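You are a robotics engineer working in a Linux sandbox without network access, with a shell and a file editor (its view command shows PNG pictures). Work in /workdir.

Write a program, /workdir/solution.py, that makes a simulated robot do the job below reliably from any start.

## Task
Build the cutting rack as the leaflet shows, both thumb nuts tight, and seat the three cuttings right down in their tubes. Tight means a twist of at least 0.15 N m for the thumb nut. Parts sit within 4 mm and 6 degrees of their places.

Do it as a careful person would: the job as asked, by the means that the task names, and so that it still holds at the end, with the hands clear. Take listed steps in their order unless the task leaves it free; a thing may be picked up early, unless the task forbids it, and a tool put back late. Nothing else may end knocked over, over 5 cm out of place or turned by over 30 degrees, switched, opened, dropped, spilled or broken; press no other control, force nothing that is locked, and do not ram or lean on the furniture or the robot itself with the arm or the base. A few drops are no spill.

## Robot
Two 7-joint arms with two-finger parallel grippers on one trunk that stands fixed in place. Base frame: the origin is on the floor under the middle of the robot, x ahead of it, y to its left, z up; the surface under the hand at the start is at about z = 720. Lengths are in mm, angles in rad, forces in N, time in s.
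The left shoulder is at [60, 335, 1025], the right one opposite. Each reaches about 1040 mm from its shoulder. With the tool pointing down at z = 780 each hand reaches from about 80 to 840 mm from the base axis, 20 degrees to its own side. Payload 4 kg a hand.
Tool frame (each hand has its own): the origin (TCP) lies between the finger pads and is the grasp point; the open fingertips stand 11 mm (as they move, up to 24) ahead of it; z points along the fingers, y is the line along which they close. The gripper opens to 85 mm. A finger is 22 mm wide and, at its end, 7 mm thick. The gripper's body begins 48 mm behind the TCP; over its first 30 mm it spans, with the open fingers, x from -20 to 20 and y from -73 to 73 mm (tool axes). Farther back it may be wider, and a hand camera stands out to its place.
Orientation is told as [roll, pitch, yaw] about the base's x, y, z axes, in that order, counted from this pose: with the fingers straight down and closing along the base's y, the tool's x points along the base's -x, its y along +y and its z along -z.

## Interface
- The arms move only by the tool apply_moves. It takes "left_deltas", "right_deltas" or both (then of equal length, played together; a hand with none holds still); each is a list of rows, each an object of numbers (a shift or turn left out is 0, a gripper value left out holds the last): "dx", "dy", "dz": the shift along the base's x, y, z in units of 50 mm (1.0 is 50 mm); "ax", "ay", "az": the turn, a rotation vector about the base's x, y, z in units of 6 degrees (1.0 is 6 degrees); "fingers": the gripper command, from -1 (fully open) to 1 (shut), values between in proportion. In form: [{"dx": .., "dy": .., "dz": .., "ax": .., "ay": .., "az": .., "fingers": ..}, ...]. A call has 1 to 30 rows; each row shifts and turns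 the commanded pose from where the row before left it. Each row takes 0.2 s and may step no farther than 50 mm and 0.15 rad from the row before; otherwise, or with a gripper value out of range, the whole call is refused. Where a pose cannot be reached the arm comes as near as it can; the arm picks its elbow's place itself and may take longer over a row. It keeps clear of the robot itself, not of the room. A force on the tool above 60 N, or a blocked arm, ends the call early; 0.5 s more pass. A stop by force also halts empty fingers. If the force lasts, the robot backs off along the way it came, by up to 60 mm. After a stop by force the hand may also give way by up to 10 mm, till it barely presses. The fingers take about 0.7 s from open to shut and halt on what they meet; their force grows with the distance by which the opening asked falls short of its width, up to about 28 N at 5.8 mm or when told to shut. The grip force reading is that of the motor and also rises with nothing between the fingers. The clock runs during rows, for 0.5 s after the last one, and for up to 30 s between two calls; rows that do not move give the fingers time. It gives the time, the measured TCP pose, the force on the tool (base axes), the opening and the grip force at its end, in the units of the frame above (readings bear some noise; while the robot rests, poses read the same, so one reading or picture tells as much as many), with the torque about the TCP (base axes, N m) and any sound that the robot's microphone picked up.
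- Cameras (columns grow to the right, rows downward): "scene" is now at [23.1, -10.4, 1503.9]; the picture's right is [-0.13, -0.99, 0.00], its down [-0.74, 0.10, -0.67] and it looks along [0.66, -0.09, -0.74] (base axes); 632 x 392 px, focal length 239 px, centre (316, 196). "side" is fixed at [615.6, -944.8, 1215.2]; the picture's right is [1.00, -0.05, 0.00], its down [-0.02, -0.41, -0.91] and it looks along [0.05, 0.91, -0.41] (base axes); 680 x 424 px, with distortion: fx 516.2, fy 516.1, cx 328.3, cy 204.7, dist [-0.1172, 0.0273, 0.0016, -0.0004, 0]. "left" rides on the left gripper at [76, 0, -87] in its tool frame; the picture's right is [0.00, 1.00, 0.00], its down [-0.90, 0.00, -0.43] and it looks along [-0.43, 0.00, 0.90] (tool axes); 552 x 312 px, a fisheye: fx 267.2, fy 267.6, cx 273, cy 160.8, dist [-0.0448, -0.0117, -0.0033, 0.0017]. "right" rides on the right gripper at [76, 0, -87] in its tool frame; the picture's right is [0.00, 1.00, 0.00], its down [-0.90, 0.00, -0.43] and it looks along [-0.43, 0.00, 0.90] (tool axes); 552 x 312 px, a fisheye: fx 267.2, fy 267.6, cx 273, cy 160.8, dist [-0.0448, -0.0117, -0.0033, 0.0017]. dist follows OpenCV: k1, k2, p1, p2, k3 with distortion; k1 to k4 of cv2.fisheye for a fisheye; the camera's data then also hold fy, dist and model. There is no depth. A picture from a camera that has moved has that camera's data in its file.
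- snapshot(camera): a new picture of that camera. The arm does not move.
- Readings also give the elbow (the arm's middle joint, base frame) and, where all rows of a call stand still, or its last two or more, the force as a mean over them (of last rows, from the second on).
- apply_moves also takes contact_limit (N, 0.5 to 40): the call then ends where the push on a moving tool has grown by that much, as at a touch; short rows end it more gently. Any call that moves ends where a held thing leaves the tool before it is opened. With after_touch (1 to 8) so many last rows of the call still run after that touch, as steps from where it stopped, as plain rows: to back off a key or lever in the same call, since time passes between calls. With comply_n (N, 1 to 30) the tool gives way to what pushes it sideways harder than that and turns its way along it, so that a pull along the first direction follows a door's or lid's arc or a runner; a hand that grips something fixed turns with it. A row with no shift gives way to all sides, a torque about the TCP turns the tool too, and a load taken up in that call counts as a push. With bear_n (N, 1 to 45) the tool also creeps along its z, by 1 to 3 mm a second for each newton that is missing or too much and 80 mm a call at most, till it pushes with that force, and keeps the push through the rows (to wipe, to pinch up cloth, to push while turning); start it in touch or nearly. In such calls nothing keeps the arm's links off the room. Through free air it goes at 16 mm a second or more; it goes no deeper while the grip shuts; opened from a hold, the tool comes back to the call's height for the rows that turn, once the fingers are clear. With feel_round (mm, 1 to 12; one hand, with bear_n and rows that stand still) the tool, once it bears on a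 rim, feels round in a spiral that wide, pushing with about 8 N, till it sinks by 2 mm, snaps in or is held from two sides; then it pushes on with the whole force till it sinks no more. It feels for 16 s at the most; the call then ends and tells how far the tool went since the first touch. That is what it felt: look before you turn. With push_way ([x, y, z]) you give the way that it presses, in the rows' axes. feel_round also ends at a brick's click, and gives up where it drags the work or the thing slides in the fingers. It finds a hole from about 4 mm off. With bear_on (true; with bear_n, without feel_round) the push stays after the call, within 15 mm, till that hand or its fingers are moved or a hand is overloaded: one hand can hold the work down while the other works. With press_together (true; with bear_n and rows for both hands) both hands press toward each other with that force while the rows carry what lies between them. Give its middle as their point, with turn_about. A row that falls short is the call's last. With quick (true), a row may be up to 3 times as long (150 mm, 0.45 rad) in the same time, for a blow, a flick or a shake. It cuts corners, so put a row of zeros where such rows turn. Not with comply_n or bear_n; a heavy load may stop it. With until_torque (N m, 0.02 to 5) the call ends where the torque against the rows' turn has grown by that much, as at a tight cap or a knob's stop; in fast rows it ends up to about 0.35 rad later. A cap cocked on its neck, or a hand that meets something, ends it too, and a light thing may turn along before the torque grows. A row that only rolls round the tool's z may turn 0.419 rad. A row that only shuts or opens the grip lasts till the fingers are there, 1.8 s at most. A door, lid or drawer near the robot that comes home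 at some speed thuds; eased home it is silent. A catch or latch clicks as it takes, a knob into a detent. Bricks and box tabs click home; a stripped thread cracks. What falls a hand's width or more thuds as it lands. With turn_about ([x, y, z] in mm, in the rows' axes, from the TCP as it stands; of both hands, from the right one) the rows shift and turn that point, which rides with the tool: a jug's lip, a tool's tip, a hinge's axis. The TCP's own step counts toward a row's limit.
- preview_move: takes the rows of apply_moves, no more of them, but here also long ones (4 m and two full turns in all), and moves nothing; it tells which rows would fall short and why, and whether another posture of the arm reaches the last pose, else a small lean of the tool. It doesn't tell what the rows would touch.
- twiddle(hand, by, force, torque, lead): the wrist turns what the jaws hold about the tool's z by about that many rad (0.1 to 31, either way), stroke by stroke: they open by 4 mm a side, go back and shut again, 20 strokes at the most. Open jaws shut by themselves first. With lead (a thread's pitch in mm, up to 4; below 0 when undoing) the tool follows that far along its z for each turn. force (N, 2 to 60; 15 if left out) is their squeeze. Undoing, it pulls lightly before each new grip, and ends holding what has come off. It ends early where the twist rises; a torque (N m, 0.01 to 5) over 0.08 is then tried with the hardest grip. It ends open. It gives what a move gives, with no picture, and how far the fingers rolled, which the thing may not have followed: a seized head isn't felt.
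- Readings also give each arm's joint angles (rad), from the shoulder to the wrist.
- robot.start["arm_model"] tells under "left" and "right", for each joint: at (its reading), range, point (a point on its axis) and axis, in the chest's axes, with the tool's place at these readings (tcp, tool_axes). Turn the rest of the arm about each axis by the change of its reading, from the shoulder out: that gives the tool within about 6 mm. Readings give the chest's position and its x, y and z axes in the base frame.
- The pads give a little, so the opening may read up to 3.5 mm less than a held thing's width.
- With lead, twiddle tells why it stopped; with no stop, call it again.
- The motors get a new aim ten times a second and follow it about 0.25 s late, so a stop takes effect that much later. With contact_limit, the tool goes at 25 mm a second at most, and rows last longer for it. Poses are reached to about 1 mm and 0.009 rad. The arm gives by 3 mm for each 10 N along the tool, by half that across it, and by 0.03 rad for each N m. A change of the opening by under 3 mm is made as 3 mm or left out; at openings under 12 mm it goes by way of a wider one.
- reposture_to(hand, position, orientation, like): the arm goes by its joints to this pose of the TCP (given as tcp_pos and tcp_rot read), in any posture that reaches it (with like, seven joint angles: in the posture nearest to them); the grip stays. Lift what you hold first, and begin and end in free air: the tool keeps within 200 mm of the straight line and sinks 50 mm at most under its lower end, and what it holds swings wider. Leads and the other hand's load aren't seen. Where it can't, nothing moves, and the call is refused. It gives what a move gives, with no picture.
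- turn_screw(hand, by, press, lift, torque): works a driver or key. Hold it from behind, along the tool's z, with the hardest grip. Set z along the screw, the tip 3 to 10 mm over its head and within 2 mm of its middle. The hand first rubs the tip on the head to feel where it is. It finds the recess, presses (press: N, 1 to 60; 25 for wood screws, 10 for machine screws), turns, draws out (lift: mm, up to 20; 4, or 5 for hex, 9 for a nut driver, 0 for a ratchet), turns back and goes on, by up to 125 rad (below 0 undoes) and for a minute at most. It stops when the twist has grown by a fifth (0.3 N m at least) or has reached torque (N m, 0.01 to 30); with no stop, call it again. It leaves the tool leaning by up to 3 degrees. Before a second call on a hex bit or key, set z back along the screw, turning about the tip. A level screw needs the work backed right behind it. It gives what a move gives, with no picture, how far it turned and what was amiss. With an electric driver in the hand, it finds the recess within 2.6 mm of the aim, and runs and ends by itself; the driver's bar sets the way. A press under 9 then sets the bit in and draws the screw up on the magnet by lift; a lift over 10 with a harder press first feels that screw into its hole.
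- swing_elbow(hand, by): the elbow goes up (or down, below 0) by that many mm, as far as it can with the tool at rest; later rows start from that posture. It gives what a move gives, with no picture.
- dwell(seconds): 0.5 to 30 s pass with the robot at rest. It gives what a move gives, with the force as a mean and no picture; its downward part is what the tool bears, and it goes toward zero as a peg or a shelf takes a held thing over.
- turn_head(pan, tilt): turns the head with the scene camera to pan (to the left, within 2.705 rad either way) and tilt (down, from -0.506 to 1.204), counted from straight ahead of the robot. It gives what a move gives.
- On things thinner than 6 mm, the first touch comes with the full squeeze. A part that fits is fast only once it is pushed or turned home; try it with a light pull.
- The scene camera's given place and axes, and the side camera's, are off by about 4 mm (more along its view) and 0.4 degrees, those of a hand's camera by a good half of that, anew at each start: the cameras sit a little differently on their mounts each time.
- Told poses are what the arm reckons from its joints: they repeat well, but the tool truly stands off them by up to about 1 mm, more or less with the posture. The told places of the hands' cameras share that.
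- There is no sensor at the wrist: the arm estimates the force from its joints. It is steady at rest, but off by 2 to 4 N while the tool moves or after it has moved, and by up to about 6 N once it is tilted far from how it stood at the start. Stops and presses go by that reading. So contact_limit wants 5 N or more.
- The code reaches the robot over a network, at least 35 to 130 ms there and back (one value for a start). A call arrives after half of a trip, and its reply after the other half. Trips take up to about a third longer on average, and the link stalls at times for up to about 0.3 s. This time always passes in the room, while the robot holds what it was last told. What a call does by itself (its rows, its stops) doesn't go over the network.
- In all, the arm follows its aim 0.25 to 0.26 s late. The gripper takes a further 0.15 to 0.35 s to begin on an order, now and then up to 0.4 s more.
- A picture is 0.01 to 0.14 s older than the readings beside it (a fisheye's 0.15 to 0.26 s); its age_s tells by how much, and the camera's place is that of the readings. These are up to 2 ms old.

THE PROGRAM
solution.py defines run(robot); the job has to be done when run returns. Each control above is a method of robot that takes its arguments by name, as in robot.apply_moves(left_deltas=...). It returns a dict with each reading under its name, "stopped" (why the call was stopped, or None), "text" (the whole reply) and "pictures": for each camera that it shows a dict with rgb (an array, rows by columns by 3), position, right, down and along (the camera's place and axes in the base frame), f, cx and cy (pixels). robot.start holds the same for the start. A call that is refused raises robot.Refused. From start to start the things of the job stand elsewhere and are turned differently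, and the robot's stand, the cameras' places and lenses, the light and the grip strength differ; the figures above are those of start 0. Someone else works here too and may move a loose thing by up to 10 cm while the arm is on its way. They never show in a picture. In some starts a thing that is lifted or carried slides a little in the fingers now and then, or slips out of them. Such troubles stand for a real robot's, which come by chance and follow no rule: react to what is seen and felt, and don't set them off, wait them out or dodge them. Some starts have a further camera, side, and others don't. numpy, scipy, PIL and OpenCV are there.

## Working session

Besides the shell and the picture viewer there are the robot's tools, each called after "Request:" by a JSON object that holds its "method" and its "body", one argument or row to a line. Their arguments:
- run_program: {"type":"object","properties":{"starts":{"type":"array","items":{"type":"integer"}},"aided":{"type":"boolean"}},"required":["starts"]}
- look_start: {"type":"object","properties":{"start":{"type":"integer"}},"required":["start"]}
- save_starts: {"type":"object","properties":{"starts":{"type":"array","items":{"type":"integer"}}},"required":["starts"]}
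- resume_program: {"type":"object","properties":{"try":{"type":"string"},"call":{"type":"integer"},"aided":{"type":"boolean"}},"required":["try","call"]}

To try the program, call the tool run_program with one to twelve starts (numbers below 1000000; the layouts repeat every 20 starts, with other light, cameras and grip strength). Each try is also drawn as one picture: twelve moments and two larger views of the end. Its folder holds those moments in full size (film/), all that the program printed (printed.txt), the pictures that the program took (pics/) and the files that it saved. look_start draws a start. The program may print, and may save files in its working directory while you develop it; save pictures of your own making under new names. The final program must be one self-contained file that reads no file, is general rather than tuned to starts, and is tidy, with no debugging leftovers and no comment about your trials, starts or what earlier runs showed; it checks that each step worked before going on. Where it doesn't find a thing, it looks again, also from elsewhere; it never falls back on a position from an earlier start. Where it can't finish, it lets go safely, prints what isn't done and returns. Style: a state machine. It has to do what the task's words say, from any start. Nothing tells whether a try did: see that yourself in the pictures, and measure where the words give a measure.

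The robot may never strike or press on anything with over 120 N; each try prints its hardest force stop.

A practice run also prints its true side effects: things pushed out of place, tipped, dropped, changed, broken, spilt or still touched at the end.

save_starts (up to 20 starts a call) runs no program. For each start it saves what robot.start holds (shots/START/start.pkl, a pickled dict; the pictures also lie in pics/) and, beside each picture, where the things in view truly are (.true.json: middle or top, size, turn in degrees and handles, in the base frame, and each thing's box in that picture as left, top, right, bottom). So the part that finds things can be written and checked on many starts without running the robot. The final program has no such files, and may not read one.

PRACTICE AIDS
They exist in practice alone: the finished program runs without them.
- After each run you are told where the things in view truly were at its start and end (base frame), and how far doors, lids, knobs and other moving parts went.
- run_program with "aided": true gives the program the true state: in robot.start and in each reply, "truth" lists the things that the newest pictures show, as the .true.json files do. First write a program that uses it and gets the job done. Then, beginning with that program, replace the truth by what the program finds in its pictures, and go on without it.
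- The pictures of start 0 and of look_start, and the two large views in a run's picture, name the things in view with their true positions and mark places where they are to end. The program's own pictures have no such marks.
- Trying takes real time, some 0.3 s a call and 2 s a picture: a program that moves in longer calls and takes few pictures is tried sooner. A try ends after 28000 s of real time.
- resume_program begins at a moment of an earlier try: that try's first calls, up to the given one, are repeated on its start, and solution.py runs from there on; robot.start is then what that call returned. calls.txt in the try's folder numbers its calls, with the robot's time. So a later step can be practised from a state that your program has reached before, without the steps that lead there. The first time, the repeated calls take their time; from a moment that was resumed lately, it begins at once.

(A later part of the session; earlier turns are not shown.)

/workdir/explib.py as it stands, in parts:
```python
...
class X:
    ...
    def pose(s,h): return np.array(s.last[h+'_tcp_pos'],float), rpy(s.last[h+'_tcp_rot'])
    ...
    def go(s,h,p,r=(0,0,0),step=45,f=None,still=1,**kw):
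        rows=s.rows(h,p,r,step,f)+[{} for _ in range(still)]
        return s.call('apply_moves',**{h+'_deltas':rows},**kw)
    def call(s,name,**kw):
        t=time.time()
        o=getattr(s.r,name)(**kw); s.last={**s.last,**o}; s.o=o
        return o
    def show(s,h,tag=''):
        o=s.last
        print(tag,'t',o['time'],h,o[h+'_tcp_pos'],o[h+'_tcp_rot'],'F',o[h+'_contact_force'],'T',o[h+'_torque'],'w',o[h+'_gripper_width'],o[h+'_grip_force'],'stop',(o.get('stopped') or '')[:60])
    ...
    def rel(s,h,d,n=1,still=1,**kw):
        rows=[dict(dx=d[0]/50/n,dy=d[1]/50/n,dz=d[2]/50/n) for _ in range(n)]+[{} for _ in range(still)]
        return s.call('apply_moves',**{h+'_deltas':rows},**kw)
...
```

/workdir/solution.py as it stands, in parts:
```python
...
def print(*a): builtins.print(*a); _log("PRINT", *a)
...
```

```bash
cd /workdir && cut -c1-110 runs/020_start0/calls.txt | sed -n '28,100p' | awk '{printf "%s | ", $0; if (NR%3==0) print ""}' | cut -c1-300
cat > old/g1.py <<'EOF'
def run(robot):
    x=X(robot); h='right'; p0,r0=x.pose(h); r=r0.as_euler('xyz'); x.show(h)
    c=np.array([712.0,-164.8,824.])
    for lim in (15,):
      for d in ([0,0],[1,0],[-1,0],[0,1],[0,-1],[2,0],[-2,0],[0,2],[0,-2],[3,0],[0,3],[0,0]):
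        x.go(h,c+[*d,0],r); a=x.pose(h)[0]
        x.rel(h,[0,0,-28],10,1,contact_limit=lim); b=x.pose(h)[0]
        t=[t for t in x.last['truth'] if 'upright' in t['name'] and t['centre'][1]<0][0]; B=[t for t in x.last['truth'] if 'base' in t['name']]
        print(d,np.round(a-c,1),np.round(b-c,1),x.last[h+'_contact_force'],'stop' if x.last['stopped'] else '',t['centre'],t['tilt'],B and B[0]['centre'])
        x.go(h,[b[0],b[1],826],r,step=8)
EOF
cat explib.py old/g1.py > solution.py
```

```text
28 69.0 s apply_moves | 29 69.1 s snapshot | 30 70.2 s apply_moves | 
31 73.4 s apply_moves | 32 75.1 s apply_moves | 33 79.2 s apply_moves | 
34 79.3 s snapshot | 35 80.6 s apply_moves | 36 83.0 s apply_moves | 
37 91.0 s apply_moves | 38 91.1 s snapshot | 39 92.4 s apply_moves | 
40 94.0 s apply_moves | 41 94.2 s snapshot | 42 94.4 s preview_move | 
43 94.5 s preview_move | 44 98.7 s apply_moves | 45 100.9 s apply_moves | 
46 104.9 s apply_moves | 47 105.0 s snapshot | 48 106.1 s apply_moves | 
49 109.3 s apply_moves | 50 111.3 s apply_moves | 51 114.5 s apply_moves | 
52 114.6 s snapshot | 53 116.0 s apply_moves | 54 118.3 s apply_moves | 
55 121.8 s apply_moves | 56 121.9 s snapshot | 57 123.2 s apply_moves | 
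58 124.6 s apply_moves | 59 124.7 s snapshot | 60 125.2 s preview_move | 
61 125.3 s preview_move | 62 130.5 s apply_moves | 63 131.8 s apply_moves | 
64 137.3 s apply_moves | 65 137.4 s snapshot | 66 138.5 s apply_moves | 
67 141.7 s apply_moves | 68 143.7 s apply_moves | 69 146.9 s apply_moves | 
70 147.0 s snapshot | 71 148.8 s apply_moves | 72 152.2 s apply_moves | 
73 152.3 s snapshot | 74 154.2 s apply_moves | 75 155.7 s apply_moves | 
76 155.8 s snapshot | 77 156.9 s preview_move | 78 157.1 s preview_move | 
79 158.5 s apply_moves | 80 162.3 s apply_moves | 81 162.5 s snapshot | 
82 163.6 s apply_moves | 83 166.8 s apply_moves | 84 168.2 s apply_moves | 
85 172.4 s apply_moves | 86 172.6 s snapshot | 87 174.1 s apply_moves | 
88 174.2 s snapshot | 89 175.8 s apply_moves | 90 175.9 s snapshot | 
91 177.2 s apply_moves | 92 179.4 s apply_moves | 93 179.6 s snapshot | 
94 181.3 s apply_moves | 95 182.9 s apply_moves | 96 183.0 s snapshot | 
97 184.3 s apply_moves | 98 186.6 s apply_moves | 99 186.7 s snapshot | 
100 187.8 s apply_moves | 
```

Request:
{"method": "resume_program", "body": {
  "try": "020_start0",
  "call": 35,
  "aided": true
}}

```text
start 0: the program ran to its end; ended at 144 s after 36 calls; force stops 0; side effects: cuttings cheek1 is still touched; picture: runs/021_start0/film.png
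truly, at the start (base frame, mm): rack upright middle [703.0, 235.0, 777.0], turned -90.0 degrees; rack upright middle [703.0, 160.0, 777.0], turned -90.0 degrees; tube rail middle [848.0, -75.0, 749.0], turned -90.0 degrees; rooting tube middle [698.0, -290.0, 778.0], turned -90.0 degrees; rooting tube middle [698.0, -359.0, 778.0], turned -90.0 degrees; rooting tube middle [698.0, -428.0, 778.0], turned -90.0 degrees; ivy cutting middle [612.0, -363.0, 779.0], turned -90.0 degrees; nerve plant cutting middle [613.0, -432.0, 775.0], turned -90.0 degrees; peperomia cutting middle [615.0, -296.0, 780.0], turned -90.0 degrees; thumb nut middle [608.0, 235.0, 739.0], turned -90.0 degrees; thumb nut middle [608.0, 160.0, 739.0], turned -90.0 degrees; cutting rack base middle [718.0, -75.0, 742.0], turned -90.0 degrees; cutting rack board middle [728.0, -75.0, 749.0], turned -90.0 degrees
truly, at the end (base frame, mm): rack upright middle [703.0, 235.0, 777.0], turned -90.0 degrees; rack upright middle [718.0, -165.0, 810.0], turned -90.0 degrees; tube rail middle [848.0, -75.0, 749.0], turned -90.0 degrees; rooting tube middle [698.0, -290.0, 778.0], turned -90.0 degrees; rooting tube middle [698.0, -359.0, 778.0], turned -90.0 degrees; rooting tube middle [698.0, -428.0, 778.0], turned -90.0 degrees; ivy cutting middle [612.0, -363.0, 779.0], turned -90.0 degrees; nerve plant cutting middle [613.0, -432.0, 775.0], turned -90.0 degrees; peperomia cutting middle [615.0, -296.0, 780.0], turned -90.0 degrees; thumb nut middle [608.0, 235.0, 739.0], turned -90.0 degrees; thumb nut middle [608.0, 160.0, 739.0], turned -90.0 degrees; cutting rack base middle [717.0, -76.0, 742.0], turned -90.0 degrees; cutting rack board middle [728.0, -75.0, 749.0], turned -90.0 degrees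; cutting rack leaflet middle [1149.0, -45.0, 853.0], turned -89.0 degrees
 t 80.6 right [713.1, -165.2, 824.3] [0.0, 0.595, -3.133] F [1.3, -1.8, 0.4] T [0.3, 0.1, 0.08] w 14.0 27.3 stop 
[0, 0] [ 0.  -0.2  0.6] [  0.4   0.  -25.7] [-0.7, -1.3, 3.8]  [719.0, -165.0, 783.0] 0 [718.0, -75.0, 742.0]
[1, 0] [ 0.2 -0.7  0.4] [  0.5  -0.1 -25.6] [-0.7, -1.2, 3.9]  [719.0, -165.0, 783.0] 0 [718.0, -75.0, 742.0]
[-1, 0] [-0.9  0.1  0.7] [ -0.3  -0.1 -25.6] [-1.0, -1.1, 3.7]  [718.0, -165.0, 784.0] 0 [718.0, -75.0, 742.0]
[0, 1] [ 0.  -0.2 -1.5] [  0.    0.1 -25.9] [-1.4, -1.2, 4.4]  [718.0, -165.0, 783.0] 0 [718.0, -75.0, 742.0]
[0, -1] [ 0.2 -0.6 -0.4] [  0.   -0.8 -25.7] [0.3, -1.2, 4.8]  [718.0, -166.0, 784.0] 0 [718.0, -76.0, 742.0]
[2, 0] [3.3 0.  0.2] [  3.4  -0.9 -11.9] [-1.5, -0.6, 0.9] stop [721.0, -166.0, 798.0] 0 [717.0, -76.0, 742.0]
[-2, 0] [-1.7 -0.2  0.2] [ -1.3  -0.3 -25.7] [2.0, -1.8, 3.5]  [717.0, -165.0, 783.0] 0 [717.0, -75.0, 742.0]
[0, 2] [-0.6  1.8  0. ] [ -0.4   1.7 -12.2] [0.7, -1.3, 0.3] stop [718.0, -163.0, 797.0] 1 [717.0, -75.0, 742.0]
[0, -2] [-0.3 -2.1  0.2] [  0.1  -1.7 -25.6] [-0.2, -1.3, 2.7]  [718.0, -167.0, 784.0] 1 [717.0, -76.0, 742.0]
[3, 0] [ 3.5 -1.  -0.8] [  4.5  -0.3 -11.8] [1.1, -1.4, 1.4] stop [723.0, -165.0, 798.0] 1 [717.0, -76.0, 742.0]
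[0, 3] [-0.1  1.9  0.1] [  1.1   2.8 -11.9] [2.0, -1.0, 0.4] stop [719.0, -162.0, 798.0] 0 [717.0, -76.0, 742.0]
[0, 0] [-0.3 -0.4  0.1] [  0.3  -0.6 -25.9] [-0.5, -1.3, 3.2]  [718.0, -165.0, 784.0] 1 [717.0, -76.0, 742.0]
```

```bash
cd /workdir && cat > old/g2.py <<'EOF'
def run(robot):
    x=X(robot); h='right'; p0,r0=x.pose(h); r=r0.as_euler('xyz'); x.show(h)
    rail=x.last['right_gripper_width']>35
    c,down,n=(np.array([714.4,-106.4,855.]),30,'rail') if rail else (np.array([710.2,-167.7,863.]),12,'nut')
    for d in ([0,0],[1,0],[-1,0],[0,1],[0,-1],[2,0],[-2,0],[0,2],[0,-2],[3,0],[0,3],[-3,0],[0,0]):
        x.go(h,c+[*d,0],r); a=x.pose(h)[0]
        x.rel(h,[0,0,-down],int(down/3),1,contact_limit=15); b=x.pose(h)[0]
        def T(): 
            t=[t for t in x.last['truth'] if n in t['name'] and t['centre'][1]<0][0]; return t['centre'],t['tilt'],[t['centre'] for t in x.last['truth'] if 'upright' in t['name']][-2:]
        print(d,np.round(b-c,1),x.last[h+'_contact_force'],'stop' if x.last['stopped'] else '',*T())
        if b[2]-c[2]>-down+5:
            t=x.last['time']; x.call('apply_moves',**{h+'_deltas':[{},{}]},bear_n=10,feel_round=3,push_way=[0,0,-1]); b=x.pose(h)[0]; print('   feel',round(x.last['time']-t),np.round(b-c,1),(x.last['stopped'] or '')[30:70],*T())
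        x.rel(h,[0,0,c[2]-b[2]],4)
EOF
cat explib.py old/g2.py > solution.py
```

```text
(no output)
```

Request:
{"method": "resume_program", "body": {
  "try": "020_start0",
  "call": 71,
  "aided": true
}}

```text
start 0: the program ran to its end; ended at 274 s after 44 calls; force stops 0; side effects: cuttings rail is still touched; picture: runs/022_start0/film.png
truly, at the start (base frame, mm): rack upright middle [703.0, 235.0, 777.0], turned -90.0 degrees; rack upright middle [703.0, 160.0, 777.0], turned -90.0 degrees; tube rail middle [848.0, -75.0, 749.0], turned -90.0 degrees; rooting tube middle [698.0, -290.0, 778.0], turned -90.0 degrees; rooting tube middle [698.0, -359.0, 778.0], turned -90.0 degrees; rooting tube middle [698.0, -428.0, 778.0], turned -90.0 degrees; ivy cutting middle [612.0, -363.0, 779.0], turned -90.0 degrees; nerve plant cutting middle [613.0, -432.0, 775.0], turned -90.0 degrees; peperomia cutting middle [615.0, -296.0, 780.0], turned -90.0 degrees; thumb nut middle [608.0, 235.0, 739.0], turned -90.0 degrees; thumb nut middle [608.0, 160.0, 739.0], turned -90.0 degrees; cutting rack base middle [718.0, -75.0, 742.0], turned -90.0 degrees; cutting rack board middle [728.0, -75.0, 749.0], turned -90.0 degrees
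truly, at the end (base frame, mm): rack upright middle [716.0, 16.0, 785.0], turned -90.0 degrees; rack upright middle [718.0, -166.0, 783.0], turned -90.0 degrees; tube rail middle [713.0, -71.0, 833.0], turned -90.0 degrees; rooting tube middle [698.0, -290.0, 778.0], turned -90.0 degrees; rooting tube middle [698.0, -359.0, 778.0], turned -90.0 degrees; rooting tube middle [698.0, -428.0, 778.0], turned -90.0 degrees; ivy cutting middle [612.0, -363.0, 779.0], turned -90.0 degrees; nerve plant cutting middle [613.0, -432.0, 775.0], turned -90.0 degrees; peperomia cutting middle [615.0, -296.0, 780.0], turned -90.0 degrees; thumb nut middle [608.0, 235.0, 739.0], turned -90.0 degrees; thumb nut middle [608.0, 160.0, 739.0], turned -90.0 degrees; cutting rack base middle [718.0, -76.0, 742.0], turned -90.0 degrees; cutting rack board middle [728.0, -75.0, 749.0], turned -90.0 degrees; cutting rack leaflet middle [1149.0, -45.0, 853.0], turned -89.0 degrees
 t 148.8 right [713.8, -106.9, 859.8] [0.244, 0.477, -1.459] F [0.9, 0.3, -1.8] T [0.08, -0.07, -0.02] w 43.2 27.1 stop 
[0, 0] [  0.7   0.3 -26.5] [0.3, -1.5, 4.1]  [718.0, -75.0, 815.0] 0 [[718.0, 14.0, 783.0], [717.0, -166.0, 783.0]]
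[1, 0] [  1.3   0.  -26.6] [0.1, -0.7, 3.7]  [719.0, -75.0, 815.0] 0 [[718.0, 14.0, 783.0], [717.0, -166.0, 783.0]]
[-1, 0] [ -0.2   0.5 -26.5] [1.5, 1.1, 2.9]  [717.0, -75.0, 815.0] 0 [[718.0, 14.0, 783.0], [717.0, -166.0, 783.0]]
[0, 1] [  0.6   0.8 -26.6] [-0.2, -0.9, 2.4]  [718.0, -75.0, 815.0] 0 [[718.0, 14.0, 783.0], [717.0, -166.0, 783.0]]
[0, -1] [  0.3  -0.7 -26.5] [1.4, 0.3, 2.2]  [718.0, -76.0, 815.0] 0 [[718.0, 14.0, 783.0], [717.0, -166.0, 783.0]]
[2, 0] [  1.8  -0.3 -26.7] [-1.0, 0.5, 2.8]  [719.0, -76.0, 815.0] 0 [[718.0, 14.0, 783.0], [718.0, -166.0, 783.0]]
[-2, 0] [ -0.9  -0.5 -26.6] [0.0, -1.1, 3.6]  [717.0, -76.0, 815.0] 0 [[718.0, 14.0, 784.0], [717.0, -165.0, 784.0]]
[0, 2] [ 0.8  2.1 -7.2] [0.5, 1.3, -1.1] stop [718.0, -73.0, 834.0] 1 [[718.0, 14.0, 783.0], [717.0, -166.0, 783.0]]
   feel 8 [  2.3   3.1 -25.5]  it sank and bears again, or is held fro [720.0, -73.0, 816.0] 0 [[718.0, 16.0, 784.0], [719.0, -164.0, 784.0]]
[0, -2] [  1.   -1.  -26.2] [1.1, 0.4, 3.4]  [718.0, -77.0, 815.0] 0 [[718.0, 14.0, 783.0], [718.0, -166.0, 784.0]]
[3, 0] [ 3.7  0.9 -7.4] [0.4, -0.1, -0.1] stop [721.0, -74.0, 834.0] 0 [[718.0, 15.0, 784.0], [718.0, -166.0, 783.0]]
   feel 3 [  3.8  -0.6 -18.3]  it sank and bears again, or is held fro [721.0, -76.0, 825.0] 6 [[718.0, 14.0, 784.0], [719.0, -165.0, 784.0]]
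[0, 3] [ 0.2  4.3 -7.1] [1.8, 0.4, -0.5] stop [718.0, -71.0, 834.0] 1 [[718.0, 15.0, 784.0], [719.0, -165.0, 783.0]]
   feel 9 [ -3.6   1.8 -14.3]  it sank and bears again, or is held fro [715.0, -74.0, 825.0] 6 [[718.0, 15.0, 784.0], [718.0, -166.0, 784.0]]
[-3, 0] [ -1.3   1.7 -14.7] [0.8, -0.5, -0.7] stop [716.0, -74.0, 825.0] 6 [[718.0, 15.0, 784.0], [718.0, -166.0, 783.0]]
   feel 17 [ -0.2   0.2 -14.2]  [719.0, -75.0, 826.0] 5 [[721.0, 14.0, 785.0], [719.0, -168.0, 784.0]]
[0, 0] [  0.2   1.  -15. ] [0.1, 0.6, -0.4] stop [718.0, -74.0, 825.0] 6 [[719.0, 14.0, 784.0], [719.0, -166.0, 783.0]]
   feel 17 [ -0.1   2.6 -15.6]  [717.0, -72.0, 825.0] 6 [[718.0, 16.0, 784.0], [718.0, -166.0, 784.0]]
```

Request:
{"method": "resume_program", "body": {
  "try": "020_start0",
  "call": 91,
  "aided": true
}}

```text
start 0: the program ran to its end; ended at 233 s after 39 calls; force stops 0; side effects: cuttings nut1 is still touched; picture: runs/023_start0/film.png
truly, at the start (base frame, mm): rack upright middle [703.0, 235.0, 777.0], turned -90.0 degrees; rack upright middle [703.0, 160.0, 777.0], turned -90.0 degrees; tube rail middle [848.0, -75.0, 749.0], turned -90.0 degrees; rooting tube middle [698.0, -290.0, 778.0], turned -90.0 degrees; rooting tube middle [698.0, -359.0, 778.0], turned -90.0 degrees; rooting tube middle [698.0, -428.0, 778.0], turned -90.0 degrees; ivy cutting middle [612.0, -363.0, 779.0], turned -90.0 degrees; nerve plant cutting middle [613.0, -432.0, 775.0], turned -90.0 degrees; peperomia cutting middle [615.0, -296.0, 780.0], turned -90.0 degrees; thumb nut middle [608.0, 235.0, 739.0], turned -90.0 degrees; thumb nut middle [608.0, 160.0, 739.0], turned -90.0 degrees; cutting rack base middle [718.0, -75.0, 742.0], turned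 -90.0 degrees; cutting rack board middle [728.0, -75.0, 749.0], turned -90.0 degrees
truly, at the end (base frame, mm): rack upright middle [718.0, 14.0, 783.0], turned -90.0 degrees; rack upright middle [717.0, -166.0, 789.0], turned -90.0 degrees; tube rail middle [718.0, -76.0, 818.0], turned -90.0 degrees; rooting tube middle [698.0, -290.0, 778.0], turned -90.0 degrees; rooting tube middle [698.0, -359.0, 778.0], turned -90.0 degrees; rooting tube middle [698.0, -428.0, 778.0], turned -90.0 degrees; ivy cutting middle [612.0, -363.0, 779.0], turned -90.0 degrees; nerve plant cutting middle [613.0, -432.0, 775.0], turned -90.0 degrees; peperomia cutting middle [615.0, -296.0, 780.0], turned -90.0 degrees; thumb nut middle [608.0, 235.0, 739.0], turned -90.0 degrees; thumb nut middle [717.0, -166.0, 839.0], turned -120.0 degrees; cutting rack base middle [717.0, -76.0, 742.0], turned -90.0 degrees; cutting rack board middle [728.0, -75.0, 749.0], turned -90.0 degrees
 t 177.2 right [709.4, -168.3, 867.9] [0.007, 0.349, -2.878] F [-0.2, -0.7, -0.7] T [0.14, 0.08, 0.1] w 23.2 27.3 stop 
[0, 0] [ 0.6  0.4 -8.4] [-0.8, -0.3, 4.9]  [718.0, -166.0, 833.0] 0 [[718.0, 14.0, 783.0], [717.0, -166.0, 784.0]]
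[1, 0] [ 0.9  0.  -8.4] [-1.9, -1.3, 4.7]  [718.0, -166.0, 833.0] 0 [[718.0, 14.0, 783.0], [718.0, -166.0, 783.0]]
[-1, 0] [-0.2 -0.1 -8.5] [0.3, 0.7, 4.4]  [717.0, -166.0, 833.0] 0 [[718.0, 14.0, 783.0], [717.0, -166.0, 783.0]]
[0, 1] [ 0.6  0.9 -8.5] [1.6, -1.1, 3.6]  [718.0, -165.0, 833.0] 0 [[718.0, 15.0, 783.0], [718.0, -165.0, 783.0]]
[0, -1] [ 0.2 -0.5 -8.5] [-0.8, 1.4, 3.5]  [717.0, -167.0, 833.0] 0 [[718.0, 14.0, 783.0], [717.0, -166.0, 783.0]]
[2, 0] [ 2.1 -0.6 -8.6] [-2.3, -0.2, 4.0]  [719.0, -167.0, 833.0] 0 [[718.0, 14.0, 783.0], [719.0, -166.0, 784.0]]
[-2, 0] [-1.   0.2 -8.2] [1.7, -0.8, 4.5]  [716.0, -166.0, 834.0] 1 [[718.0, 14.0, 783.0], [716.0, -166.0, 784.0]]
[0, 2] [ 1.1  1.7 -8.4] [1.4, -0.7, 3.4]  [718.0, -164.0, 834.0] 0 [[718.0, 15.0, 783.0], [719.0, -164.0, 784.0]]
[0, -2] [ 0.9 -1.  -8.5] [-1.2, 1.9, 4.8]  [718.0, -167.0, 833.0] 0 [[718.0, 14.0, 783.0], [718.0, -167.0, 783.0]]
[3, 0] [ 2.7 -0.8 -8.3] [-2.5, -0.8, 4.0]  [720.0, -167.0, 834.0] 1 [[718.0, 14.0, 783.0], [719.0, -167.0, 784.0]]
[0, 3] [ 0.3  2.8 -8.3] [-0.7, -2.5, 5.1]  [717.0, -163.0, 833.0] 1 [[718.0, 15.0, 783.0], [717.0, -164.0, 784.0]]
[-3, 0] [-2.3  1.  -8. ] [1.9, -0.6, 3.8]  [715.0, -165.0, 834.0] 2 [[718.0, 15.0, 783.0], [716.0, -165.0, 784.0]]
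[0, 0] [ 1.7  0.3 -8.5] [1.6, 1.6, 3.9]  [718.0, -166.0, 834.0] 1 [[718.0, 15.0, 783.0], [719.0, -165.0, 784.0]]
```

```bash
cd /workdir && cat mk.sh && wc -l src/*.py && cat src/a_geometry.py src/b_kit.py
```

```text
#!/bin/bash
# mk.sh [dev [hook]] : builds solution.py
cd /workdir
if [ "$1" = dev ]; then cat src/[a-y]*.py src/z_dev.py $2 > solution.py; else cat src/[a-y]*.py > solution.py; fi
python3 -c "import ast;ast.parse(open('solution.py').read())" && wc -l solution.py
  209 src/a_geometry.py
  205 src/b_kit.py
  265 src/c_vision.py
  148 src/d_hands.py
  106 src/e_planning.py
   81 src/f_scene.py
  393 src/g_job.py
   87 src/z_dev.py
 1494 total
"""Builds the cutting rack: uprights, rail, thumb nuts, tubes, cuttings.

Every thing is found by fitting the edges of a solid model of it to the hand
cameras' pictures. A state machine takes each part through find, pick, align,
insert, fasten and verify, and goes back to finding it when a check fails.
Lengths are in mm, angles in rad, forces in N; poses are 4 x 4 matrices.
"""
from collections import Counter, namedtuple
from functools import lru_cache
from itertools import permutations

import cv2
import numpy as np
from scipy import ndimage
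from scipy.spatial import ConvexHull
from scipy.spatial.transform import Rotation

X, Y, Z = np.eye(3)


# ------------------------------------------------------------------ geometry

def shift(x=0.0, y=0.0, z=0.0):
    pose = np.eye(4)
    pose[:3, 3] = x, y, z
    return pose


def turn(rotvec, about=(0.0, 0.0, 0.0)):
    pose = np.eye(4)
    pose[:3, :3] = Rotation.from_rotvec(np.array(rotvec, float)).as_matrix()
    pose[:3, 3] = about - pose[:3, :3] @ about
    return pose


def placed(pose, position):
    """The same orientation at another position."""
    moved = pose.copy()
    moved[:3, 3] = position
    return moved


def inverse(pose):
    back = np.eye(4)
    back[:3, :3] = pose[:3, :3].T
    back[:3, 3] = -pose[:3, 3] @ pose[:3, :3]
    return back


def apply(pose, points):
    return np.asarray(points, float) @ pose[:3, :3].T + pose[:3, 3]


def norm(vectors):
    return np.linalg.norm(vectors, axis=-1)


def unit(vectors):
    return vectors / np.maximum(norm(vectors), 1e-9)[..., None]


def rotation_between(start, end):
    return Rotation.from_matrix(end[:3, :3] @ start[:3, :3].T).as_rotvec()


def swing(start, end):
    """The shortest rotation vector that takes one direction to another."""
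    axis = np.cross(start, end)
    return unit(axis) * np.arctan2(norm(axis), start @ end)


def tilt_of(pose):
    return float(np.arccos(np.clip(pose[2, 2], -1, 1)))


def heading(pose):
    return float(np.arctan2(pose[1, 0], pose[0, 0]))


def nearest_angle(angle, reference):
    """The angle, give or take full turns, that lies nearest to the reference."""
    return reference + (angle - reference + np.pi) % (2 * np.pi) - np.pi


def lattice(spans, steps):
    """The points of a regular grid about the origin."""
    axes = [np.arange(-(span // step), span // step + 1) * step for span, step in zip(spans, steps)]
    return np.stack(np.meshgrid(*axes), -1).reshape(-1, len(axes))


def circle(radius, x=0.0, y=0.0, z=0.0, sides=24):
    angle = (np.arange(sides) + 0.5) * 2 * np.pi / sides
    return np.c_[x + radius * np.cos(angle), y + radius * np.sin(angle), np.full(sides, z)]


def rectangle(half_x, half_y, x=0.0, y=0.0, z=0.0):
    return np.array([[1, 1, 0], [-1, 1, 0], [-1, -1, 0], [1, -1, 0]]) * [half_x, half_y, 0] + [x, y, z]


def box(half_x, half_y, low, high, x=0.0, y=0.0):
    return np.r_[rectangle(half_x, half_y, x, y, low), rectangle(half_x, half_y, x, y, high)]


def lathe(*profile, sides=24):
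    """The corners of a turned body, from (radius, height) pairs."""
    return np.concatenate([circle(radius, z=z, sides=sides) for radius, z in profile])


class Solid:
    """The convex hull of some corners, with its face planes and its edges."""

    def __init__(self, corners):
        self.corners = corners = np.asarray(corners, float)
        hull = ConvexHull(corners)
        planes = hull.equations
        self.planes = planes[np.unique(np.round(planes, 4) + 0.0, axis=0, return_index=True)[1]]
        self.centre = corners.mean(0)
        self.radius = norm(corners - self.centre).max()
        self.edges = [(*corners[np.delete(triangle, k)], planes[i, :3], planes[j, :3])
                      for i, triangle in enumerate(hull.simplices)
                      for k, j in enumerate(hull.neighbors[i])
                      if i < j and planes[i, :3] @ planes[j, :3] < 0.9999]

    def distance(self, points):
        """A lower bound of the points' distance; negative inside."""
        return (points @ self.planes[:, :3].T + self.planes[:, 3]).max(-1)

    def hides(self, eye, points, margin):
        """Which sight lines pass through the solid grown by the margin."""
        height = self.planes[:, :3] @ eye + self.planes[:, 3] - margin
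        rate = (points - eye) @ self.planes[:, :3].T
        crossing = -height / np.where(np.abs(rate) < 1e-9, 1e-9, rate)
        enter = np.where(rate < -1e-9, crossing, 0.0).max(1)
        leave = np.where(rate < -1e-9, 1.0, crossing).min(1)
        return enter < np.minimum(leave, 1.0)


class Model:
    """A thing's shape: solids whose edges show, rims of holes, and vague bulk.

    A rim is a polygon that runs anticlockwise when seen from outside. Bulk
    hides what is behind it and is in the way, but has no edges to go by.
    """

    def __init__(self, solids=(), rims=(), bulk=(), spacing=2.0):
        self.shape = list(solids), list(rims), list(bulk)
        shown = [Solid(corners) for corners in solids]
        self.solids = shown + [Solid(corners) for corners in bulk]
        self.corners = np.concatenate([solid.corners for solid in self.solids])
        self.low, self.high = self.corners.min(0), self.corners.max(0)
        self.centre = (self.low + self.high) / 2
        self.radius = norm(self.corners - self.centre).max()
        rows = [np.zeros((0, 13))]
        for solid in shown:
            samples = self.sample(solid.edges, spacing)
            for other in shown:
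                if other is not solid:
                    samples = samples[other.distance(samples[:, :3]) > 0.05]
            rows.append(samples)
        for rim in rims:
            outward = unit(np.cross(rim[1] - rim[0], rim[2] - rim[1]))
            sides = zip(rim, np.roll(rim, -1, 0))
            rows.append(self.sample([(a, b, outward, outward) for a, b in sides], spacing))
        rows = np.concatenate(rows)
        self.points, self.tangents, self.faces_a, self.faces_b = np.split(rows[:, :12], 4, 1)
        self.lengths = rows[:, 12]
        bend = (self.faces_a * self.faces_b).sum(1)
        self.crease = (bend < 0.75) | (bend > 0.9999)

    @staticmethod
    def sample(edges, spacing):
        rows = []
        for a, b, face_a, face_b in edges:
            count = max(1, round(norm(b - a) / spacing))
            share = (np.arange(count)[:, None] + 0.5) / count
            common = np.r_[unit(b - a), face_a, face_b, norm(b - a) / count]
            rows.append(np.c_[a + share * (b - a), np.tile(common, (count, 1))])
        return np.concatenate(rows)

    @classmethod
    def joined(cls, members):
        """One rigid model from (model, pose) pairs."""
        return cls(*([apply(pose, corners) for model, pose in members for corners in model.shape[k]]
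                     for k in range(3)))

    def cloud(self, pose):
        """Points that outline the model's volume at a pose."""
        return apply(pose, np.r_[self.corners, self.points[::3]])

    def distance(self, points):
        return np.min([solid.distance(points) for solid in self.solids], 0)

    def hides(self, eye, points, margin):
        hidden = np.zeros(len(points), bool)
        sight = points - eye
        for solid in self.solids:
            share = np.clip(sight @ (solid.centre - eye) / (sight * sight).sum(1), 0, 1)
            close = norm(eye + share[:, None] * sight - solid.centre) < solid.radius + 2 * abs(margin)
            if close.any():
                hidden[close] |= solid.hides(eye, points[close], margin)
        return hidden

    def edges_seen_from(self, eye):
        """The edge samples that the eye sees as outline or crease."""
        sight = eye - self.points
        front_a = (sight * self.faces_a).sum(1) > 0
        front_b = (sight * self.faces_b).sum(1) > 0
        index = np.flatnonzero((front_a != front_b) | (front_a & self.crease))
        return index[~self.hides(eye, self.points[index], -0.1)]


# --------------------------------------------------------------- the gripper

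FULL_OPENING = 85.0
PLAYS = (28, 20, 14, 9)  # how much wider than a part the fingers open, as room allows
DOWN = np.diag([-1.0, 1.0, -1.0, 1.0])  # the tool pointing down, closing along y


def fingertip(opening):
    """How far the fingertips stand ahead of the TCP."""
    return float(np.interp(opening, [14, 24, 42, 55, 70, 85], [24.3, 23.9, 22, 19.6, 16, 11]))


def pad_outline(opening, y):
    edge = [(11, -37.4), (11, -3.2), (8.1, 0), (-8.1, 0), (-11, -3.2), (-11, -37.4)]
    return np.array([(x, y, fingertip(opening) + z) for x, z in edge])


def pad_marks(opening):
    """The outlines of the pads and of their pale side strips."""
    rims = []
    for side in (-1, 1):
        strip = [(1.7, -37.4), (6.6, -37.4), (6.6, -3.2), (1.7, -3.2)]
        rims.append(pad_outline(opening, side * opening / 2)[::side])
        rims.append(np.array([(11, side * (opening / 2 + y), fingertip(opening) + z) for y, z in strip])[::side])
    return Model(rims=rims, bulk=[box(10, 10, -70, -60)], spacing=1.5)


def finger_solids(opening):
    inner, tip = opening / 2, fingertip(opening)
    solids = []
    for side in (-1, 1):
        solids.append(np.r_[pad_outline(opening, side * inner), pad_outline(opening, side * (inner + 7))])
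        solids.append(box(8, 3, tip - 40, tip - 11, y=side * (inner + 10)))
        solids.append(np.r_[box(15, 11, tip - 50, tip - 38, y=side * (inner + 13)),
                            rectangle(20, 29, y=side * 44, z=-62)])
    return solids


@lru_cache(None)
def finger_shade(opening):
    """What the fingers cover in their own camera's picture, with a margin."""
    pads = [box(12, 4.6, fingertip(opening) - 38, fingertip(opening) + 0.8, y=side * (opening / 2 + 3.5))
            for side in (-1, 1)]
    return Model(bulk=finger_solids(opening) + pads)


HAND_BODY = Model([box(20, 73, -78, -48), lathe((43, -78), (47, -310), sides=16), box(28, 50, -115, -78, x=68)],
                  spacing=8)


@lru_cache(None)
def hand_cloud(opening):
    """Points that outline the hand and wrist, in the tool frame."""
    fingers = Model(finger_solids(opening), spacing=5)
    return np.r_[fingers.corners, fingers.points, HAND_BODY.points]


# ------------------------------------------------------------------- the kit

TABLE_HEIGHT = 720.0
BOARD_THICKNESS = 12.0
BASE_THICKNESS = 20.0
MORTISES = (-90.0, 90.0)
POCKETS = (46.0, 0.0, -46.0)  # from left to right
THREAD_PITCH = 1.0
NUT_TRAVEL = 6.0  # from resting on the stud to touching the rail
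NUT_TORQUE = 0.3

# Means and deviations of log(red / green), log(blue / green) and log(green), relative to the board.
COLOURS = {
    "board": ((0.0, 0.0, -0.3), (0.06, 0.07, 0.6)),
    "table": ((0.18, -0.03, -0.7), (0.07, 0.07, 0.4)),
    "dark wood": ((0.51, -0.02, -1.7), (0.13, 0.15, 0.7)),
    "oak": ((0.58, -0.42, -1.7), (0.18, 0.16, 0.7)),
    "brass": ((0.22, -0.8, -0.9), (0.14, 0.27, 0.8)),
    "glint": ((-0.3, 0.4, 0.3), (0.17, 0.3, 0.25)),
    "glass": ((-0.27, -0.07, -0.95), (0.11, 0.11, 0.35)),
    "green leaf": ((-0.72, -1.05, -0.9), (0.14, 0.35, 0.6)),
    "green collar": ((-1.2, -1.2, -1.6), (0.25, 0.3, 0.6)),
    "pink leaf": ((0.56, 0.55, -1.5), (0.17, 0.16, 0.8)),
    "pink collar": ((1.3, 1.03, -2.6), (0.27, 0.22, 0.6)),
    "yellow leaf": ((-0.1, -1.3, -1.0), (0.15, 0.45, 0.8)),
    "yellow collar": ((0.25, -1.7, -1.5), (0.13, 0.35, 0.6)),
}

Grasp = namedtuple("Grasp", "pose width cost")


def grasps(point, closing, width, leans, depths, best_lean=0.0, cost=0.0):
    """Tool poses in a part's frame that close on a point of it.

    A lean turns the tool from the part's top about the closing direction; a
    depth is how far the fingertips pass the point, the first being the best.
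    """
    found = []
    for lean in leans:
        forward = apply(turn(closing * lean), -Z)
        for side in (1, -1):
            for rank, depth in enumerate(depths):
                pose = shift(*(point + (depth - fingertip(width)) * forward))
                pose[:3, :3] = np.c_[np.cross(side * closing, forward), side * closing, forward]
                found.append(Grasp(pose, width, cost + 0.3 * rank + 0.5 * (abs(lean) - best_lean) ** 2))
    return found


class Kind:
    """One sort of part.

    turns: how many turns about its z leave it the same.
    rests: the orientations in which it can lie, as rotation vectors.
    holder, stand: what it is supplied in, and the height of its origin there.
    entry: how far above its seat it first meets the rack.
    aside: how far it has to be held off its seat to let the camera see the rack.
    gains: the weights of brightness and of colour in finding its edges.
    least_support: the share of its edges that has to be found to count as seen.
    """

    def __init__(self, name, model, colours, turns, rests, stand, holder=None, holds=(),
                 entry=0.0, aside=0.0, gains=(1, 1), least_support=0.4):
        self.name, self.model, self.colours, self.turns = name, model, colours, turns
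        self.stand, self.holder, self.entry, self.aside = stand, holder, entry, aside
        self.gains, self.least_support = gains, least_support
        self.round = turns > 2
        self.rests = [shift(z=-apply(turn(rest), model.corners)[:, 2].min()) @ turn(rest) for rest in rests]
        self.grasps = [grasp for grasp in holds if model.distance(apply(grasp.pose, HAND_BODY.points)).min() > 4]
        trials = np.random.default_rng(0).uniform(model.low, model.high, (2000, 3))
        self.inside = trials[model.distance(trials) < -1.5][:48]


BASE = Kind(
    "base",
    Model([box(40, 112, -BASE_THICKNESS, 0)],
          [rectangle(17.25, 7.5, y=y) for y in MORTISES] + [circle(12.9, y=y) for y in POCKETS],
          [cleat for x in (-1, 1) for y in (-1, 1)
           for cleat in (box(4, 14, -20, -12.5, 44.5 * x, 106.5 * y), box(14, 4, -20, -12.5, 34.5 * x, 116.5 * y))]),
    ["dark wood"], 2, [0 * Z], BASE_THICKNESS,
    Model(bulk=[box(160, 390, -BOARD_THICKNESS, 0, x=10)]))

UPRIGHT = Kind(
    "upright",
    Model([box(17, 7, -14, 0), np.r_[box(32.3, 7, 0, 10.3), rectangle(21.2, 7, z=58)],
           lathe((2.85, 58), (2.85, 77), sides=16)]),
    ["oak"], 2, [0 * Z, np.pi / 2 * X, 1.8 * Y], 14.0,
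    Model(bulk=[box(23.5, 13.5, 0, 12)]),
    grasps(39 * Z, Y, 14, np.arange(-1.6, 1.61, 0.1), [12.5], best_lean=0.5)
    + grasps(16 * Z, X, 64, np.arange(-1.6, 1.61, 0.1), [8, 5], best_lean=0.8, cost=1),
    entry=14.0)

RAIL = Kind(
    "rail",
    Model([box(21, 106.3, 0, 10)],
          [circle(radius, y=y, z=z)[::way] for z, way in ((10, 1), (0, -1))
           for radius, places in ((13, POCKETS), (3.75, MORTISES)) for y in places]),
    ["dark wood"], 2, [0 * Z, np.pi / 2 * Y], 12.0,
    Model(bulk=[box(23, 5, 0, 12, y=y) for y in (-68, 68)]),
    [Grasp(turn(cant * Y, 5 * Z) @ grasp.pose, 42.5, grasp.cost + 100 * cant ** 4)
     for cant in (-0.3, -0.22, -0.11, 0, 0.11, 0.22, 0.3) for y in (-23, 0, 23)
     for grasp in grasps(5 * Z + y * Y, X, 42.5, np.arange(-0.6, 0.61, 0.1), [9, 7, 5, 3.5], cost=abs(y) / 200)],
    entry=19.0, aside=50.0)

NUT = Kind(
    "thumb nut",
    Model([lathe((6.8, 0), (6.8, 5), sides=16), lathe((11, 5), (12, 6), (12, 14), (11, 15))],
          [circle(3.3, z=15, sides=12), circle(3.3, sides=12)[::-1]]),
    ["brass", "glint"], 24, [0 * Z, 0.8 * Y, np.pi / 2 * Y, np.pi * Y], 0.0, None,
    grasps(10 * Z, Y, 24, np.r_[-3.1:-0.15:0.1, -0.15:0.16:0.05, 0.2:3.15:0.1], [6.5, 4]),
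    entry=3.0)

TUBE = Kind(
    "tube",
    Model([lathe((3.4, 0.6), (7, 2.9), (9.3, 6.5), (9.9, 10), (9.9, 90.2), sides=20), lathe((12.2, 90.2), (12.2, 91.5))],
          [circle(10.2, z=91.5)]),
    ["glass"], 24, [0 * Z, np.pi / 2 * Y], 0.0,
    Model(bulk=[box(18.5, 18.5, 0, 22)]),
    grasps(87 * Z, Y, 24, np.arange(-1.6, 1.61, 0.1), [8, 5, 3], best_lean=0.3),
    entry=73.0, gains=(0.5, 2), least_support=0.25)


def cutting(colour):
    return Kind(
        colour + " cutting",
        Model([lathe((12.65, 0), (12.65, 13)), lathe((10, 0), (5.6, -19), sides=16), lathe((1.9, -19), (1.9, -44), sides=12)],
              bulk=[lathe((3, 13.5), (17, 27), (17, 40), (8, 47), sides=8)]),
        [colour + " leaf", colour + " collar"], 24, [1.44 * Y], 47.0,
        Model(bulk=[box(16, 16, 0, 47)]),
        grasps(13 * Z, Y, 25, [1.4, 1.45, 1.5, 1.55, 1.6], [6.5], best_lean=1.55),
        entry=46.0, gains=(0.6, 1))


CUTTINGS = {colour: cutting(colour) for colour in ("green", "pink", "yellow")}
SUPPLY = {UPRIGHT: 2, RAIL: 1, NUT: 2, TUBE: 3, **dict.fromkeys(CUTTINGS.values(), 1)}

Step = namedtuple("Step", "name kind seat")  # the seat is a position in the base's frame


def assembly_steps(colours):
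    """The leaflet's steps, given the cuttings' colours from left to right."""
    ends, places = list(zip(("right", "left"), MORTISES)), list(zip(("left", "middle", "right"), POCKETS))
    return ([Step(f"{end} upright", UPRIGHT, (0, y, 0)) for end, y in ends]
            + [Step("rail", RAIL, (0, 0, 58))]
            + [Step(f"{end} thumb nut", NUT, (0, y, 68)) for end, y in ends]
            + [Step(f"{place} tube", TUBE, (0, y, -5)) for place, y in places]
            + [Step(f"{colour} cutting", CUTTINGS[colour], (0, y, 87)) for colour, y in zip(colours, POCKETS)])
```

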